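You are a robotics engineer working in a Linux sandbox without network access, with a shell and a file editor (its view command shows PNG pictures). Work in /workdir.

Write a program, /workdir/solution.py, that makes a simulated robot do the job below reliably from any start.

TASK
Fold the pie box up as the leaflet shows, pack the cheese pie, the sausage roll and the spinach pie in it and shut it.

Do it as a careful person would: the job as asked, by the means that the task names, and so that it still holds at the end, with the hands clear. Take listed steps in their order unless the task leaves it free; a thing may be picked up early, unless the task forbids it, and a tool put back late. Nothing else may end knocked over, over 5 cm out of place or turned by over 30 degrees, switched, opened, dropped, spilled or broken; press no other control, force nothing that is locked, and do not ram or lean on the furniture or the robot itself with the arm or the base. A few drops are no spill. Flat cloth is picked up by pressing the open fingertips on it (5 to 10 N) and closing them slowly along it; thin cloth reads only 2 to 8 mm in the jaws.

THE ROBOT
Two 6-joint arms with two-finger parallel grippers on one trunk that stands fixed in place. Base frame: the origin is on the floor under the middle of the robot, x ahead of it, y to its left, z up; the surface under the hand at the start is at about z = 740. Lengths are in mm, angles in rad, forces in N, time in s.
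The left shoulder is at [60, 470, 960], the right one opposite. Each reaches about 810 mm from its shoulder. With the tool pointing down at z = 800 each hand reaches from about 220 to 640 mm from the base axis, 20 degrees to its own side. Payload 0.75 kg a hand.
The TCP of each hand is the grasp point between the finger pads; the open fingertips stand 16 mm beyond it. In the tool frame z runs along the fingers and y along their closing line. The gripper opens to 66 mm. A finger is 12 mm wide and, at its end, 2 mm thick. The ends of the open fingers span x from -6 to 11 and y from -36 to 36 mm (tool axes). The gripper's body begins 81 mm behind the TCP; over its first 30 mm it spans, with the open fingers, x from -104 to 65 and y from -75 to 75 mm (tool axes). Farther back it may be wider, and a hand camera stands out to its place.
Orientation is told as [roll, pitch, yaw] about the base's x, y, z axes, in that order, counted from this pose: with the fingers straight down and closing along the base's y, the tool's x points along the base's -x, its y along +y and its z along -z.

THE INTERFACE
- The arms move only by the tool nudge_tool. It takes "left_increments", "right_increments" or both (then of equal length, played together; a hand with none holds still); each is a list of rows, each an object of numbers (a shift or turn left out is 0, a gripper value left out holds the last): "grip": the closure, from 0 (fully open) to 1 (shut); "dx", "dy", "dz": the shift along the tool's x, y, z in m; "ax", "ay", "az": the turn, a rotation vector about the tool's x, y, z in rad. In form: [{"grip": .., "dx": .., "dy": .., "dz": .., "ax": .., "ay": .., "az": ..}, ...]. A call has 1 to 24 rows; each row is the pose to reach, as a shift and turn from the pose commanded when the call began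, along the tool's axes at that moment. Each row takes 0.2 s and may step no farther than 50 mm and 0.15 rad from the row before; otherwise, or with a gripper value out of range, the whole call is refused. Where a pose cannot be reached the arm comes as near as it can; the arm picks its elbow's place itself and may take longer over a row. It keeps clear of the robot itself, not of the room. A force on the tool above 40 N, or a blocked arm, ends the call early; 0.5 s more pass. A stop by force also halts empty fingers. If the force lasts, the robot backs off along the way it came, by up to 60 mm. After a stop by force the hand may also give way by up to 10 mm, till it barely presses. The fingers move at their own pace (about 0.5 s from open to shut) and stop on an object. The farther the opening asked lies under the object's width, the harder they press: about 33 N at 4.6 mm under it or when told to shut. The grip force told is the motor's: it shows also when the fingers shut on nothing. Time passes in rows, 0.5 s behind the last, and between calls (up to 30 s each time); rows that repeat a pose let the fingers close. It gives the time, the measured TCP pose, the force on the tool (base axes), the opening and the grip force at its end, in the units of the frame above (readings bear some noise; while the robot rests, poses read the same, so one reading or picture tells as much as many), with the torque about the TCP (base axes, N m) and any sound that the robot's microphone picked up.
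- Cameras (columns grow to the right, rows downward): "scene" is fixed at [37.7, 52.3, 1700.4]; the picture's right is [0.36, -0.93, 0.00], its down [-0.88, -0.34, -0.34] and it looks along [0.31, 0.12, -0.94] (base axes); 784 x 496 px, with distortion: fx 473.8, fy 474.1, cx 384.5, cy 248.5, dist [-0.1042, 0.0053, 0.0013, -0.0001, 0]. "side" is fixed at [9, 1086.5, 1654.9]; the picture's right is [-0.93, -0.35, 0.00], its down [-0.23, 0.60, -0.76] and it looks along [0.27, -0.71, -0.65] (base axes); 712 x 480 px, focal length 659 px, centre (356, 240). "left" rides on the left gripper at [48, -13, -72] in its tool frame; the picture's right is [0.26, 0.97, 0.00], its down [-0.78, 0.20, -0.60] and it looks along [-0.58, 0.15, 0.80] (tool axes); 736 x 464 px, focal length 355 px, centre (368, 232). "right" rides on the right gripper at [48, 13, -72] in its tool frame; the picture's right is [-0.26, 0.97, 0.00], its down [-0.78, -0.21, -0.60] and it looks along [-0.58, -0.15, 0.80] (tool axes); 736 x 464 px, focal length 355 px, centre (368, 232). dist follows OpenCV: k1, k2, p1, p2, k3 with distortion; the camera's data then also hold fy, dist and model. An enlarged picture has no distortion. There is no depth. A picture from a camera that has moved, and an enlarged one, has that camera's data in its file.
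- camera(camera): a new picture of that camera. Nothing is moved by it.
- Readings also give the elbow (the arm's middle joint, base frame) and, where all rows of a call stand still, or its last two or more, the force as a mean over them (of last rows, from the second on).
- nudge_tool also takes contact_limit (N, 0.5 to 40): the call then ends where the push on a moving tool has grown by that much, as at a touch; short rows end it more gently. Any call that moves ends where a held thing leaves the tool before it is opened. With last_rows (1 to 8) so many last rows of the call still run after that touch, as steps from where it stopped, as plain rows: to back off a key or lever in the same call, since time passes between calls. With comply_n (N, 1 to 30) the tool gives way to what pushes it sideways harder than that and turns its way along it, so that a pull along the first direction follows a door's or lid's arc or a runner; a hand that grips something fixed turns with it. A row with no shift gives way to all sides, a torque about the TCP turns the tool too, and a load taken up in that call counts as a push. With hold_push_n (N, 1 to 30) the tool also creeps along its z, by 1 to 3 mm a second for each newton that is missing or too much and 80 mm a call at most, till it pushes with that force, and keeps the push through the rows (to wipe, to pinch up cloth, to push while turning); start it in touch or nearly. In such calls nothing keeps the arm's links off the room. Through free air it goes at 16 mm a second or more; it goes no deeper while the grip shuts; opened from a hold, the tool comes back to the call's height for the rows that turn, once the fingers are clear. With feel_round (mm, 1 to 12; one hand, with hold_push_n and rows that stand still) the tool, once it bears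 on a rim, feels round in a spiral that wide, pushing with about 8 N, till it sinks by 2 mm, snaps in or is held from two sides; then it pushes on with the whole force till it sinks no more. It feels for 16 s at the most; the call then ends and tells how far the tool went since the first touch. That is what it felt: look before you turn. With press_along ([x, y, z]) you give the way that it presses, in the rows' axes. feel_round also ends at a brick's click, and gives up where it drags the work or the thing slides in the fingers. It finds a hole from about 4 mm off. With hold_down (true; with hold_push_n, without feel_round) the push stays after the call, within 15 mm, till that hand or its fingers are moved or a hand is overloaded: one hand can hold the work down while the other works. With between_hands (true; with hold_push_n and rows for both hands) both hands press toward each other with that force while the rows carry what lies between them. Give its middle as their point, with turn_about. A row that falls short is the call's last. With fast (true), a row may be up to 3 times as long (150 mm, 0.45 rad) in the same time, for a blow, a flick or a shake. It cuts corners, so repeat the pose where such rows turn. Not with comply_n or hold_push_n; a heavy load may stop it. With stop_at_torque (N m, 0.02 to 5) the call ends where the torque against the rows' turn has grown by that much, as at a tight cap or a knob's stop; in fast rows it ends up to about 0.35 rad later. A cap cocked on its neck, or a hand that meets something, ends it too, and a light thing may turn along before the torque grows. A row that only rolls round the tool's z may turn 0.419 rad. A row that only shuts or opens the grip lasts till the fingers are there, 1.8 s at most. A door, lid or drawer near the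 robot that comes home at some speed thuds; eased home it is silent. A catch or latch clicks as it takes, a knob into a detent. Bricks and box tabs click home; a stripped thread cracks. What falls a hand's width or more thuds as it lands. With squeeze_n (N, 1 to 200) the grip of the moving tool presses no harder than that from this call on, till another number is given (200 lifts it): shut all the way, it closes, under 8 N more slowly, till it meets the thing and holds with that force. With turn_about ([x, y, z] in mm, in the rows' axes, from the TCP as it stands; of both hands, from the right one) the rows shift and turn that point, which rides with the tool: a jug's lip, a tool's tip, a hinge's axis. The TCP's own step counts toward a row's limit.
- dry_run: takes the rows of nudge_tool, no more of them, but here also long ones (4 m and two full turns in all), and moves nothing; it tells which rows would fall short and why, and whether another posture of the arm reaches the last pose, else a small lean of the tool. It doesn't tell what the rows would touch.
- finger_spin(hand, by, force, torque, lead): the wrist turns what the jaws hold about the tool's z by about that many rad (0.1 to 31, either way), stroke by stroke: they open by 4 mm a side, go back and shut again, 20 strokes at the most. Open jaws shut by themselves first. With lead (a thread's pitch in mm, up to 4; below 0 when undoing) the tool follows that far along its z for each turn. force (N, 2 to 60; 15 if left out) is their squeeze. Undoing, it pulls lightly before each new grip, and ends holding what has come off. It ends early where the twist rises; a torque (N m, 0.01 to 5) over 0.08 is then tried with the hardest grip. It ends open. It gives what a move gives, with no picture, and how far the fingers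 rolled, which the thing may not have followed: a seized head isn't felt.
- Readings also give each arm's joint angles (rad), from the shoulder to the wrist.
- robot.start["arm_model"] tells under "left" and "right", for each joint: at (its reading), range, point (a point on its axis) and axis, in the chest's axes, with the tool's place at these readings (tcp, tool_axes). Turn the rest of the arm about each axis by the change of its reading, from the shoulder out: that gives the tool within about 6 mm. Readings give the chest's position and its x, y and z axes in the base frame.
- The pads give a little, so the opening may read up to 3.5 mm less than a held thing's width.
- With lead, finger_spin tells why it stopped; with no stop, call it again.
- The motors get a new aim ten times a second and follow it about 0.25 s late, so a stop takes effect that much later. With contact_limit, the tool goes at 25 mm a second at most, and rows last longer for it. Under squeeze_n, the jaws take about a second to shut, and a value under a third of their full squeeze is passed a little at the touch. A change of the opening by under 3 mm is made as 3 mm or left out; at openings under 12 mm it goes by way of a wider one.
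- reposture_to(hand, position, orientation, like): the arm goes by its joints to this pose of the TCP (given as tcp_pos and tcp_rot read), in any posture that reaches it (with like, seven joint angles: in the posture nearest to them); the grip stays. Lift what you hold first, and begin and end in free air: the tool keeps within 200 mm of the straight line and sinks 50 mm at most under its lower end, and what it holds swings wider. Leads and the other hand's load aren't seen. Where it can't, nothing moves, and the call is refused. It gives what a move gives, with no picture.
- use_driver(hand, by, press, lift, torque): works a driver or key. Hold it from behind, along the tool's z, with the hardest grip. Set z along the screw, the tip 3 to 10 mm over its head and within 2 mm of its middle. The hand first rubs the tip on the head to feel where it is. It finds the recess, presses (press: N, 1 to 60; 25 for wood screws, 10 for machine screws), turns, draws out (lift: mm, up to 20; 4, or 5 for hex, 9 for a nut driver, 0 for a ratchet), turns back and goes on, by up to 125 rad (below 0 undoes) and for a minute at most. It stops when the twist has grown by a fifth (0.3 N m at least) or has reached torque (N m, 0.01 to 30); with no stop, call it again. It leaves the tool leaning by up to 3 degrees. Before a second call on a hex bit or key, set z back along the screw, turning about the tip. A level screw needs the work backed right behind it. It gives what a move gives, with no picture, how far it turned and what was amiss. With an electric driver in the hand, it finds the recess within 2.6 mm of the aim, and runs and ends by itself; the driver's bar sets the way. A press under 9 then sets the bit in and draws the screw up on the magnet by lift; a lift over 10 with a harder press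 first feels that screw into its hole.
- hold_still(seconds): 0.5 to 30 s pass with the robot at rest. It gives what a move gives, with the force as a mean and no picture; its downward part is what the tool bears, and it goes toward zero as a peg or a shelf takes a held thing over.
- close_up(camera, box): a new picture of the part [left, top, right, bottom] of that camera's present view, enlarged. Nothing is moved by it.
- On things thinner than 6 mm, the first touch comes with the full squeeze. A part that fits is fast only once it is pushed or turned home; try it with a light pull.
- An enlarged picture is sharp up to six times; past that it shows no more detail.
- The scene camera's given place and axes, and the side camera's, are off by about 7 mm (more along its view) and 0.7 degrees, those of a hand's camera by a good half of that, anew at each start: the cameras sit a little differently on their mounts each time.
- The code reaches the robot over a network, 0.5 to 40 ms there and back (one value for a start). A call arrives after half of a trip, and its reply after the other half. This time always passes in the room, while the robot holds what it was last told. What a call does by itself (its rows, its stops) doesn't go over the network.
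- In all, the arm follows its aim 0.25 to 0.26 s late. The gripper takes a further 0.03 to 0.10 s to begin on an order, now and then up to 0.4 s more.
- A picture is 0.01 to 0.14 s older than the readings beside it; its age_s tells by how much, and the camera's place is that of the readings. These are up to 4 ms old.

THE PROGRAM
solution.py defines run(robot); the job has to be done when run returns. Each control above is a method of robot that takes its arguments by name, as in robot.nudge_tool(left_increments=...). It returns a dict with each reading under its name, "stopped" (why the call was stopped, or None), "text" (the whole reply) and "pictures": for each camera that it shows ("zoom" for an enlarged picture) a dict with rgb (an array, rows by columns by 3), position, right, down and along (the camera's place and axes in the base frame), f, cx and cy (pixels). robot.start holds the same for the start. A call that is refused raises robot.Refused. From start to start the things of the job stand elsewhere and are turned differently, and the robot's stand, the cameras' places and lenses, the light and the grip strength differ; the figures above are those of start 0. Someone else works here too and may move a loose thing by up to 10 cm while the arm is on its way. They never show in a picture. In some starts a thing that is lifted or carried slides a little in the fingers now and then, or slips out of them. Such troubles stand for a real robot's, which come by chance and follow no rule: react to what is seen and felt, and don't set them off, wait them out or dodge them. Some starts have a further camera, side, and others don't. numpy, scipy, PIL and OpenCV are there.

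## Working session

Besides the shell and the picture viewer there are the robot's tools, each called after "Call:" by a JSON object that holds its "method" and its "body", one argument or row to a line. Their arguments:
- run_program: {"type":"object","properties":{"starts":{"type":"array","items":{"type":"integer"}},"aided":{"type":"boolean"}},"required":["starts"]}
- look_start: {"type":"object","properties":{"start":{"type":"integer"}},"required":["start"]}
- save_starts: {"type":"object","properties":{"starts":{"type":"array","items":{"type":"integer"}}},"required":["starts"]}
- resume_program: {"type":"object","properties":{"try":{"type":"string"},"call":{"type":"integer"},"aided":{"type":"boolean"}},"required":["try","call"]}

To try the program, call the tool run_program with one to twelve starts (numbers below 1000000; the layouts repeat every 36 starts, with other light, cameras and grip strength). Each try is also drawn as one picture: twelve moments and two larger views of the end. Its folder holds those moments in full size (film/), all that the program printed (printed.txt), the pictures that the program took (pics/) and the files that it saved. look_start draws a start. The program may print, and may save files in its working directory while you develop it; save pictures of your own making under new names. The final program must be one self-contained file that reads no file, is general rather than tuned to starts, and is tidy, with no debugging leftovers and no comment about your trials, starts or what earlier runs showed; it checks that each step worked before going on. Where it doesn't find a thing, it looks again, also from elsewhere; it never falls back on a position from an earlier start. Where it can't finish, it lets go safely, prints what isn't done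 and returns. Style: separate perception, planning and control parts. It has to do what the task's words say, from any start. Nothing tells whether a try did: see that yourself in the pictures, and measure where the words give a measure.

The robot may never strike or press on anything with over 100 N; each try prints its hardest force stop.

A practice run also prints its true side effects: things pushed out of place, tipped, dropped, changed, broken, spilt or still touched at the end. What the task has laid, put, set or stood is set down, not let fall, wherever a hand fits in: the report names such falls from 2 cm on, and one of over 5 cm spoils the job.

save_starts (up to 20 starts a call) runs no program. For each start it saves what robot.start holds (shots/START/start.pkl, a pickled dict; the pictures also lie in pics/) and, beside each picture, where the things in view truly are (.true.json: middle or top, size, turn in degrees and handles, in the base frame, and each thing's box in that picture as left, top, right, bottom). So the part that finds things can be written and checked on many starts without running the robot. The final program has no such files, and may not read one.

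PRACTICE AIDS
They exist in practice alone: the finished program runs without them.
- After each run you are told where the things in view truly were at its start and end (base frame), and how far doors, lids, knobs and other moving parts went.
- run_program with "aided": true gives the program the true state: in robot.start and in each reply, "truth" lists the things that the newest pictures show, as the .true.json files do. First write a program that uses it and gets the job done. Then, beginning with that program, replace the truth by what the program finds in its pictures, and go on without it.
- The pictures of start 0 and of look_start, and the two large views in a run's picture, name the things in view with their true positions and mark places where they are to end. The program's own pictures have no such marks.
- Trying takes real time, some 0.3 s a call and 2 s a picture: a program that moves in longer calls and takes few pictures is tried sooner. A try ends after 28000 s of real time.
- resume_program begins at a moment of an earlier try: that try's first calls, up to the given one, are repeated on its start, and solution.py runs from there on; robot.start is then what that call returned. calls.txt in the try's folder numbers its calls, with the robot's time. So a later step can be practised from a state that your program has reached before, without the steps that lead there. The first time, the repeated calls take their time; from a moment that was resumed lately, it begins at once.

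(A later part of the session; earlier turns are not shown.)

View /workdir/pics/m.png

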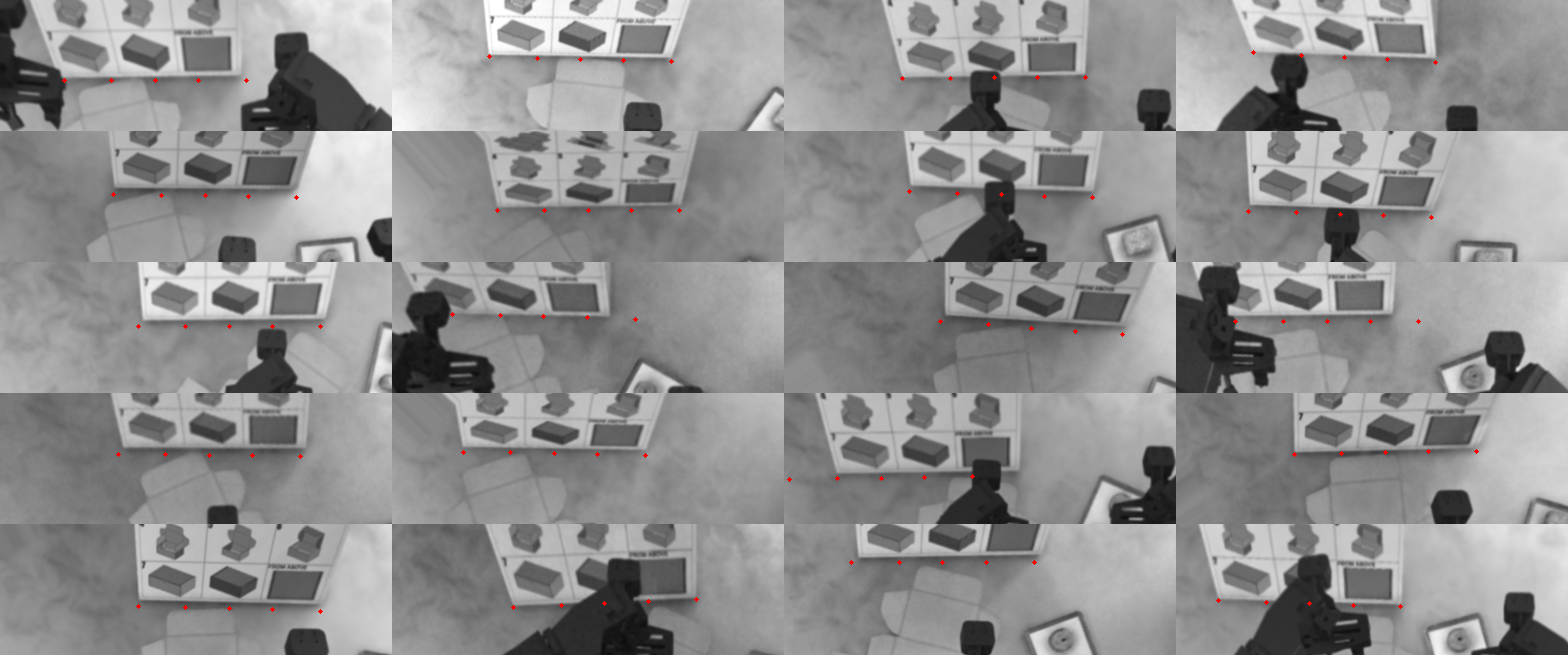

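```bash
cd /workdir; ls; wc -l src/*.py dev/*.py
```

```text
__pycache__
dev
lg
mk
parts.py
pics
rec.pkl
runs
shots
show.py
solution.py
src
start0
t.py
   140 src/a_geo.py
    88 src/b_box.py
   116 src/c_arm.py
   128 src/d_space.py
   159 src/e_motion.py
   309 src/f_see.py
   172 src/g_find.py
    58 dev/cal1.py
    39 dev/cal2.py
    20 dev/cal3.py
     1 dev/cal_s1.py
    39 dev/dp.py
    15 dev/e1.py
    10 dev/e10.py
     9 dev/e11.py
     3 dev/e12.py
    15 dev/e13.py
    10 dev/e14.py
    11 dev/e15.py
     5 dev/e16.py
     2 dev/e17.py
     8 dev/e18.py
     4 dev/e19.py
    10 dev/e2.py
     4 dev/e20.py
     7 dev/e21.py
     7 dev/e22.py
     5 dev/e23.py
     3 dev/e24.py
    44 dev/e3.py
     9 dev/e4.py
    13 dev/e5.py
    18 dev/e6.py
     8 dev/e7.py
    13 dev/e8.py
    13 dev/e9.py
    48 dev/fake.py
    21 dev/kin.py
    83 dev/lib0.py
    16 dev/mont.py
     2 dev/off.py
    11 dev/sil.py
    26 dev/stiff.py
    23 dev/stiff2.py
    13 dev/stiff3.py
    11 dev/tops.py
    20 dev/tsee.py
    28 dev/vis.py
   139 dev/x0.py
   155 dev/x1.py
    67 dev/x2.py
    66 dev/x3.py
  2244 total
```

```bash
cd /workdir; cat src/a_geo.py src/b_box.py
```

```text
from copy import copy
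from functools import lru_cache

import cv2
import numpy as np
from scipy.ndimage import map_coordinates
from scipy.optimize import least_squares
from scipy.sparse.csgraph import dijkstra
from scipy.spatial.transform import Rotation

rad, deg = np.radians, np.degrees

TABLE = 740.0
UP = np.array([0.0, 0.0, 1.0])
HANDS = ("left", "right")
FINGERS_DOWN = np.diag([-1.0, 1.0, -1.0])


def vec(*values):
    return np.array(values, float)


def norm(v):
    return float(np.linalg.norm(v))


def unit(v):
    return np.asarray(v, float) / norm(v)


def cross_matrix(v):
    return np.array([[0.0, -v[2], v[1]], [v[2], 0.0, -v[0]], [-v[1], v[0], 0.0]])


def turn(v):
    """The rotation matrix of a rotation vector."""
    return cv2.Rodrigues(np.asarray(v, float))[0]


def turn_vector(R):
    return Rotation.from_matrix(R).as_rotvec()


def nearest_rotation(M):
    U, _, V = np.linalg.svd(M)
    return U @ V


def wrap(angle):
    return (angle + np.pi) % (2 * np.pi) - np.pi


class Pose:
    """A rigid frame: rotation R and place p."""

    def __init__(self, p=(0, 0, 0), R=None):
        self.p = np.array(p, float)
        self.R = np.eye(3) if R is None else R

    def __call__(self, points):
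        return np.asarray(points, float) @ self.R.T + self.p

    def __matmul__(self, other):
        return Pose(self(other.p), self.R @ other.R)

    def __add__(self, shift):
        return Pose(self.p + shift, self.R)

    def inverse(self):
        return Pose(-self.R.T @ self.p, self.R.T)

    def toward(self, other, share):
        w = turn_vector(other.R @ self.R.T)
        return Pose(self.p + share * (other.p - self.p), turn(share * w) @ self.R)

    def gap(self, other):
        return norm(other.p - self.p), norm(turn_vector(other.R @ self.R.T))


def small_pose(x):
    return Pose(x[:3], turn(x[3:]))


def on_table(x, y, yaw):
    return Pose((x, y, TABLE), turn((0, 0, yaw)))



class Solid:
    """A convex solid: its bounding planes (outward normals and offsets) and points along its edges."""

    PLANES = 12

    def __init__(self, normals, offsets, points):
        index = np.minimum(np.arange(self.PLANES), len(offsets) - 1)
        lengths = np.linalg.norm(np.array(normals, float), axis=1)
        self.normals, self.offsets = (np.array(normals) / lengths[:, None])[index], (offsets / lengths)[index]
        self.points = np.array(points, float)

    def placed(self, pose):
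        solid = copy(self)
        solid.normals = self.normals @ pose.R.T
        solid.offsets, solid.points = self.offsets + solid.normals @ pose.p, pose(self.points)
        return solid


def frustum(lower, upper, spacing=20):
    """The solid between two level rectangles, each given as (x0, x1, y0, y1, z)."""
    slope = (np.array(upper[:4], float) - lower[:4]) / (upper[4] - lower[4])
    normals, offsets = [-UP, UP], [-lower[4], upper[4]]
    for i, (axis, sign) in enumerate(((0, -1), (0, 1), (1, -1), (1, 1))):
        normals.append(sign * (np.eye(3)[axis] - slope[i] * UP))
        offsets.append(sign * (lower[i] - slope[i] * lower[4]))
    ends = [np.array([(x0, y0, z), (x1, y0, z), (x1, y1, z), (x0, y1, z)], float) for x0, x1, y0, y1, z in (lower, upper)]
    edges = [(a, b) for end in ends for a, b in zip(end, np.roll(end, 1, 0))] + list(zip(*ends))
    points = [np.linspace(a, b, 2 + int(norm(b - a) / spacing)) for a, b in edges]
    return Solid(normals, offsets, np.unique(np.vstack(points), axis=0))


def block(x0, x1, y0, y1, z0, z1, spacing=20):
    return frustum((x0, x1, y0, y1, z0), (x0, x1, y0, y1, z1), spacing)


class Solids:
    """Named solids, stacked so that all their distances from others are found at once."""

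    def __init__(self, solids):
        self.names = list(solids)
        self.normals = np.vstack([s.normals for s in solids.values()]).astype(np.float32)
        self.offsets = np.concatenate([s.offsets for s in solids.values()]).astype(np.float32)
        self.points = np.vstack([s.points for s in solids.values()]).astype(np.float32)
        self.starts = np.cumsum([0] + [len(s.points) for s in solids.values()])[:-1]

    def reach(self, other):
        outside = (self.normals @ other.points.T - self.offsets[:, None]).reshape(len(self.names), Solid.PLANES, -1)
        return np.minimum.reduceat(outside.max(1), other.starts, axis=1)

    def gaps(self, other):
        """The distance of each solid here from each solid there, on the low side; below zero where they overlap."""
        return np.minimum(self.reach(other), other.reach(self).T)


class Panel:
    """One panel of the blank: its outline on the flat blank and the crease by which it hangs on its parent.

    On the blank, u runs along the box's long side to its right and v toward the lid.
    """

    def __init__(self, parent, outward, hinge, outline):
        self.parent, self.hinge = parent, hinge
        self.outward = vec(*outward, 0)
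        self.axis = np.cross(self.outward, UP)
        self.pivot = self.outward * hinge + UP
        corners = np.array(outline, float)
        if cv2.contourArea(corners.astype(np.float32), oriented=True) < 0:
            corners = corners[::-1]
        self.corners = np.c_[corners, np.ones(len(corners))]
        rim, normals = [], []
        for a, b in zip(self.corners, np.roll(self.corners, -1, 0)):
            count = max(1, round(norm(b - a) / 4))
            rim += [a + (b - a) * (i + 0.5) / count for i in range(count)]
            normals += [np.cross(unit(b - a), UP)] * count
        self.rim, self.normals = np.array(rim), np.array(normals)
        hull = cv2.approxPolyDP(cv2.convexHull(corners.astype(np.float32)), 2.0, True)[:, 0].astype(float)
        sides = [np.cross(unit(np.r_[b - a, 0]), UP) for a, b in zip(hull, np.roll(hull, -1, 0))]
        self.solid = Solid([UP, -UP] + sides, [2, 0] + [n[:2] @ a for n, a in zip(sides, hull)], self.rim[::2])

    def folded(self, angle):
        R = turn(self.axis * angle)
        return Pose(self.pivot - R @ self.pivot, R)


def mirrored(half):
    return half + [(-u, v) for u, v in half[::-1]]


def blank_panels():
    ear = [(88.5, 60.2), (139, 60.3), (143, 64.8), (143, 105), (118, 119), (88.5, 121)]
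    wing = [(83, 124.3), (91.7, 125.8), (101.3, 130), (111.7, 137.6), (120, 146.3), (128, 156.3), (138.1, 172),
            (138.1, 212.4), (83, 232)]
    notch = [(4, -112.3), (8.7, -116.2), (11, -122.7)]
    panels = {
        "floor": Panel(None, (0, 1), 0, mirrored([(90.7, -58.5), (90.7, 58.5)])),
        "front": Panel("floor", (0, -1), 58.5, mirrored(notch + [(88.5, -122.7), (88.5, -58.5)])),
        "back": Panel("floor", (0, 1), 58.5, mirrored([(88.5, 58.5), (88.5, 122.7)])),
        "lid": Panel("back", (0, 1), 122.7, mirrored([(83, 122.7), (83, 236.5)])),
        "tuck": Panel("lid", (0, 1), 236.5, mirrored([(78.6, 236.5), (78.6, 273), (76.4, 282.5), (71, 289.2),
                                                     (65, 293.3), (56.5, 294.8)])),
    }
    for name, s in SIDES.items():
        def add(part, parent, hinge, outline):
            panels[name + " " + part] = Panel(parent, (s, 0), hinge, [(s * u, v) for u, v in outline])

        add("front ear", "front", 88.5, [(u, -v) for u, v in ear])
        add("back ear", "back", 88.5, ear)
        add("outer", "floor", 90.7, [(90.7, -59.4), (154.8, -59.4), (154.8, 59.4), (90.7, 59.4)])
        add("top", name + " outer", 154.8, [(154.8, -56.3), (159.6, -56.3), (159.6, 56.3), (154.8, 56.3)])
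        tab = [(222.3, 53.3), (222.3, 43), (224, 41), (224, 21), (222.3, 19)]
        add("inner", name + " top", 159.6, [(159.6, 56.3)] + tab + [(u, -v) for u, v in tab[::-1]] + [(159.6, -56.3)])
        add("wing", "lid", 83, wing)
    return panels


SIDES = {"left": -1, "right": 1}
PANELS = blank_panels()


class Box:
    """The state of the box: where its floor lies and how far each crease is folded, in degrees."""

    def __init__(self, pose, angles=None):
        self.pose = pose
        self.angles = {**dict.fromkeys(PANELS, 0.0), **(angles or {})}

    @property
    def yaw(self):
        return np.arctan2(self.pose.R[1, 0], self.pose.R[0, 0])

    def but(self, angles):
        return Box(self.pose, {**self.angles, **angles})

    def frames(self):
        """For each panel, the pose that takes points of the flat blank to where they are now."""
        frames = {None: self.pose}
        for name, panel in PANELS.items():
            frames[name] = frames[panel.parent] @ panel.folded(rad(self.angles[name]))
        del frames[None]
        return frames
```

```bash
cd /workdir; cat src/c_arm.py src/d_space.py
```

```text
JOINTS = [0, 1, 3, 4, 5, 6]
WRIST = 200.0
TIP = vec(2, 0, 16)
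COMPLIANCE = 0.001 / vec(76, 265, 227, 57, 100, 12)
SAG = vec(0, -2.2, -3.2, -0.6, -1, 0), vec(0, 32, 37.5, 90, 42, 103)
FRICTION = vec(3.3, 1.8, 6.8, 2.4, 2.9, 5), vec(0, 15.5, 0, 0, 0, 0)


class Arm:
    """Kinematics of one arm. Joint angles are readings, poses are where the tool truly is."""

    def __init__(self, name, start):
        model = start["arm_model"][name]
        chest = Pose(start["chest position"], nearest_rotation(np.array(start["chest axes"]).T))
        self.name = name
        self.zero = np.array(model["at"])[JOINTS]
        self.limits = np.array(model["range"])[JOINTS]
        self.points = chest(np.array(model["point"])[JOINTS])
        self.axes = np.array([chest.R @ unit(a) for a in np.array(model["axis"])[JOINTS]])
        self.tool = chest @ Pose(model["tcp"], nearest_rotation(np.array(model["tool_axes"]).T))
        self.shoulder = self.points[1]
        self.side = np.sign(self.shoulder[1])
        self.offsets = np.zeros(6)
        self.stand = Pose()
        self.mount = Pose()
        self.q = self.zero.copy()
        self.home = self.posture(Pose((330, self.side * 450, 1030), FINGERS_DOWN))

    def gate(self, over):
        """The posture, high up, from which the wrist is turned over or back."""
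        return np.r_[self.home[:3], -1.2 * self.side, -0.3 if over else 0.3, 0.6 * self.side]

    def chain(self, q):
        """The nominal tool pose with the joints' axes and points."""
        R, t = np.eye(3), np.zeros(3)
        axes, points = np.empty((6, 3)), np.empty((6, 3))
        for i in range(6):
            axes[i], points[i] = R @ self.axes[i], R @ self.points[i] + t
            R = R @ turn(self.axes[i] * (q[i] - self.zero[i]))
            t = points[i] - R @ self.points[i]
        return Pose(t, R) @ self.tool, axes, points

    def nominal(self, q):
        return self.chain(q)[0]

    def pose(self, q=None):
        return self.stand @ self.nominal((self.q if q is None else q) + self.offsets)

    def refined(self, q, place):
        """The coarse joint readings made to agree with the finer reading of the tool's place."""
        pose, axes, points = self.chain(q)
        J = np.cross(axes, pose.p - points).T
        return q + J.T @ np.linalg.solve(J @ J.T + 3000 * np.eye(3), place - pose.p)

    def loaded(self, q, force, tip=TIP):
        """The posture to aim at so that the tip, held back at q, pushes with that force."""
        pose, axes, points = self.chain(q)
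        return q + COMPLIANCE * (np.cross(axes, pose(tip) - points) @ force)

    def lag(self, q, way):
        """How far the joints come to rest from their command, by weight and by friction against the way they went."""
        pose, axes, points = self.chain(q)
        lever = np.zeros(6)
        for place, weight, joints in ((points[2], 0.3, 2), (points[4], 0.3, 3), (pose((-15, 0, -110)), 1.0, 6)):
            lever[:joints] -= weight * np.cross(axes, place - points)[:joints, 2] / 1000
        return (SAG[0] + SAG[1] * lever - way * (FRICTION[0] + FRICTION[1] * np.abs(lever))) / 1000

    def comfort(self, q):
        """The joints' limits, less stretched postures and those near which the wrist would turn over."""
        low, high = self.limits.T + vec(0.06, -0.06)[:, None]
        low[2] = 0.55
        if q[4] > 0:
            low[3], high[3], low[4] = -2.3, 2.3, 0.25
        else:
            high[4] = -0.25
        return low, high

    def solve(self, pose, seed, tip=TIP, slack=0.01):
        """Joint readings that bring the tip to its place in the pose, or None.

        Joint limits and stretched or singular postures are kept off; for that the tool may turn by slack.
        """
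        goal = self.stand.inverse() @ pose
        low, high = self.comfort(seed) + self.offsets
        place, q = goal(tip), np.clip(seed + self.offsets, low, high)
        for _ in range(40):
            now, axes, points = self.chain(q)
            error = np.r_[place - now(tip), 20 * turn_vector(goal.R @ now.R.T)]
            J = np.vstack([np.cross(axes, now(tip) - points).T, 20 * axes.T])
            free = np.ones(6, bool)
            for _ in range(3):
                step = np.linalg.solve((J * free).T @ (J * free) + 0.3 * np.eye(6), (J * free).T @ error)
                free &= ~((q <= low) & (step < 0) | (q >= high) & (step > 0))
            if np.abs(step).max() < 2e-4:
                break
            q = np.clip(q + step * min(1.0, 0.4 / np.abs(step).max()), low, high)
        return q - self.offsets if norm(error[:3]) < 1.5 and norm(error[3:]) < 20 * slack else None

    def posture(self, pose, tip=TIP, slack=0.01, over=False):
        """The same without a posture to start from; with over, the wrist is turned over."""
        wrist = pose.p - WRIST * pose.R[:, 2] - self.shoulder
        if norm(wrist) > 600 + 200 * slack:
            return None
        q = vec(np.arctan2(wrist[1], wrist[0]) * self.axes[0, 2], 0.3, 1.5, 0, 1.2, 0)
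        if over:
            q[3:5] = -2.2 * self.side, -1.2
        now = self.nominal(q)
        tilted = turn(np.cross(now.R[:, 2], pose.R[:, 2])) @ now.R
        roll = turn_vector(tilted.T @ pose.R)[2] * np.sign(self.axes[5] @ self.tool.R[:, 2])
        for guess in [roll] + [roll - np.sign(roll) * 2 * np.pi] * int(abs(roll) > 2):
            q[5] = guess
            found = self.solve(pose, q, tip, slack)
            if found is not None:
                return found
        return None


OPEN = 66.0
OTHER = {"left": "right", "right": "left"}
ROOM = {"table": block(170, 900, -900, 900, 700, TABLE, 3000), "deck": block(-400, 184, -800, 800, 760, 838, 25)}
FOREARM = block(-32, 32, -32, 32, -20, 320, 40)


@lru_cache(None)
def gripper_parts(width):
    """The parts of the gripper in its tool frame."""
    parts = {}
    for name, s in (("plus", 1), ("minus", -1)):
        def cut(x0, x1, y0, y1, back):
            return (x0, x1, *sorted((s * (width / 2 + y0), s * (width / 2 + y1))), TIP[2] - back)

        parts[name + " finger"] = frustum(cut(-24, 21, 4.5, 28, 53), cut(-4.5, 8.5, 0, 2, 0), 12)
        parts[name + " knuckle"] = frustum(cut(-36, 27, 0, 32, 92), cut(-24, 21, 0, 28, 53))
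    for name, (x0, x1, y, near, far) in {"rail": (-40, 26, 75, 92, 118), "camera": (26, 62, 25, 84, 112),
                                         "housing": (-117, -30, 23, 108, 158), "wrist": (-32, 32, 32, 118, 230)}.items():
        parts[name] = block(x0, x1, -y, y, TIP[2] - far, TIP[2] - near, 25)
    return parts


def arm_parts(arm, q, width):
    pose = arm.pose(q)
    parts = {name: part.placed(pose) for name, part in gripper_parts(round(width)).items()}
    joints = arm.chain(q)[2]
    wrist = pose.p - WRIST * pose.R[:, 2]
    z = unit(joints[3] - wrist)
    x = unit(np.cross(z, UP))
    parts["forearm"] = FOREARM.placed(Pose(wrist, np.stack([x, np.cross(z, x), z], 1)))
    return parts


def tool_pose(point, lean, tilt, spin, tip=TIP):
    """The pose that puts a fingertip at the point, the tool's top tilted toward the azimuth lean (all in degrees).

    With no spin, the finger on the tool's +y side is the lower one.
    """
    outward = vec(np.cos(rad(lean)), np.sin(rad(lean)), 0)
    z = -outward * np.sin(rad(tilt)) - UP * np.cos(rad(tilt))
    y = outward * np.cos(rad(tilt)) - UP * np.sin(rad(tilt))
    R = np.stack([np.cross(y, z), y, z], 1) @ turn((0, 0, rad(spin)))
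    return Pose(point - R @ tip, R)


class Space:
    """What stands around one arm, to tell how clear of it a posture is."""

    def __init__(self, arm, things, box=None):
        self.arm = arm
        solids = {**ROOM, **things}
        for name, frame in (box.frames() if box else {}).items():
            if frame(PANELS[name].corners)[:, 2].max() > TABLE + 5:
                solids[name] = PANELS[name].solid.placed(frame)
        self.solids = Solids(solids)

    def nearest(self, q, width, touch=()):
        """The least gap with its part and thing. The fingers may meet what is named in touch."""
        parts = Solids(arm_parts(self.arm, q, width))
        gaps = parts.gaps(self.solids)
        for j, name in enumerate(self.solids.names):
            if name in touch:
                gaps[[part.endswith("finger") for part in parts.names], j] = 99
            elif name.startswith("other"):
                gaps[:, j] -= 10
        i, j = np.unravel_index(gaps.argmin(), gaps.shape)
        return float(gaps[i, j]), parts.names[i], self.solids.names[j]

    def gap(self, q, width, touch=()):
        return self.nearest(q, width, touch)[0]

    def stride(self, a, b):
        """Roughly how far any part of the hand goes from one posture to the other."""
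        return norm((b - a) * (550, 550, 400, 170, 230, 120))

    def route(self, start, goal, width, margin=25):
        """Postures to swing through from start to goal, or None."""
        ends = [(q, min(self.gap(q, width) - 2, margin)) for q in (start, goal)]
        least = min([margin] + [gap + 10 for _, gap in ends])
        nodes, known = [start, goal], {}

        def clear(a, b):
            count = 1 + int(self.stride(a, b) / 18)
            for i in sorted(range(1, count), key=lambda i: -(i & -i)):
                q = a + (b - a) * i / count
                if self.gap(q, width) < min([margin] + [gap + 0.15 * self.stride(q, end) for end, gap in ends]):
                    return False
            return True

        for batch in self.waypoints(start, goal):
            nodes += [q for q in batch if q is not None and self.gap(q, width) > least]
            cost = np.array([[self.stride(a, b) + 60 for b in nodes] for a in nodes])
            while True:
                for (i, j), free in known.items():
                    cost[i, j] = cost[j, i] = cost[i, j] * free
                lengths, before = dijkstra(cost, indices=0, return_predecessors=True)
                if not np.isfinite(lengths[1]):
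                    break
                path = [1]
                while path[0] != 0:
                    path.insert(0, before[path[0]])
                for i, j in zip(path, path[1:]):
                    if (i, j) not in known:
                        known[i, j] = known[j, i] = clear(nodes[i], nodes[j])
                    if not known[i, j]:
                        break
                else:
                    return [nodes[i] for i in path[1:]]
        return None

    def waypoints(self, start, goal):
        """Ever more postures that a route may go by."""
        arm = self.arm
        yield []
        batch = [arm.home if start[4] > 0 else arm.gate(True)]
        for q in (start, goal):
            pose = arm.pose(q)
            back, inward = -pose.R[:, 2], unit((arm.shoulder - pose.p) * (1, 1, 0))
            for shift in (50 * back, 110 * back, 60 * UP, 130 * UP, 200 * UP + 50 * inward, 290 * UP + 110 * inward,
                          110 * back + 110 * UP, 200 * back + 30 * UP, 130 * UP + 150 * arm.side * vec(0, 1, 0)):
                batch.append(arm.solve(pose + shift, q, slack=0.5))
        yield batch
        chance = np.random.default_rng(0)
        for spread in (0.12, 0.25):
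            steps = chance.normal(0, spread, (2, 15, 6)) * (1, 1, 1, 1.5, 1.5, 2) - vec(0, spread, 0, 0, 0, 0)
            yield [np.clip(q + step, *arm.comfort(q)) for q, some in zip((start, goal), steps) for step in some]
```

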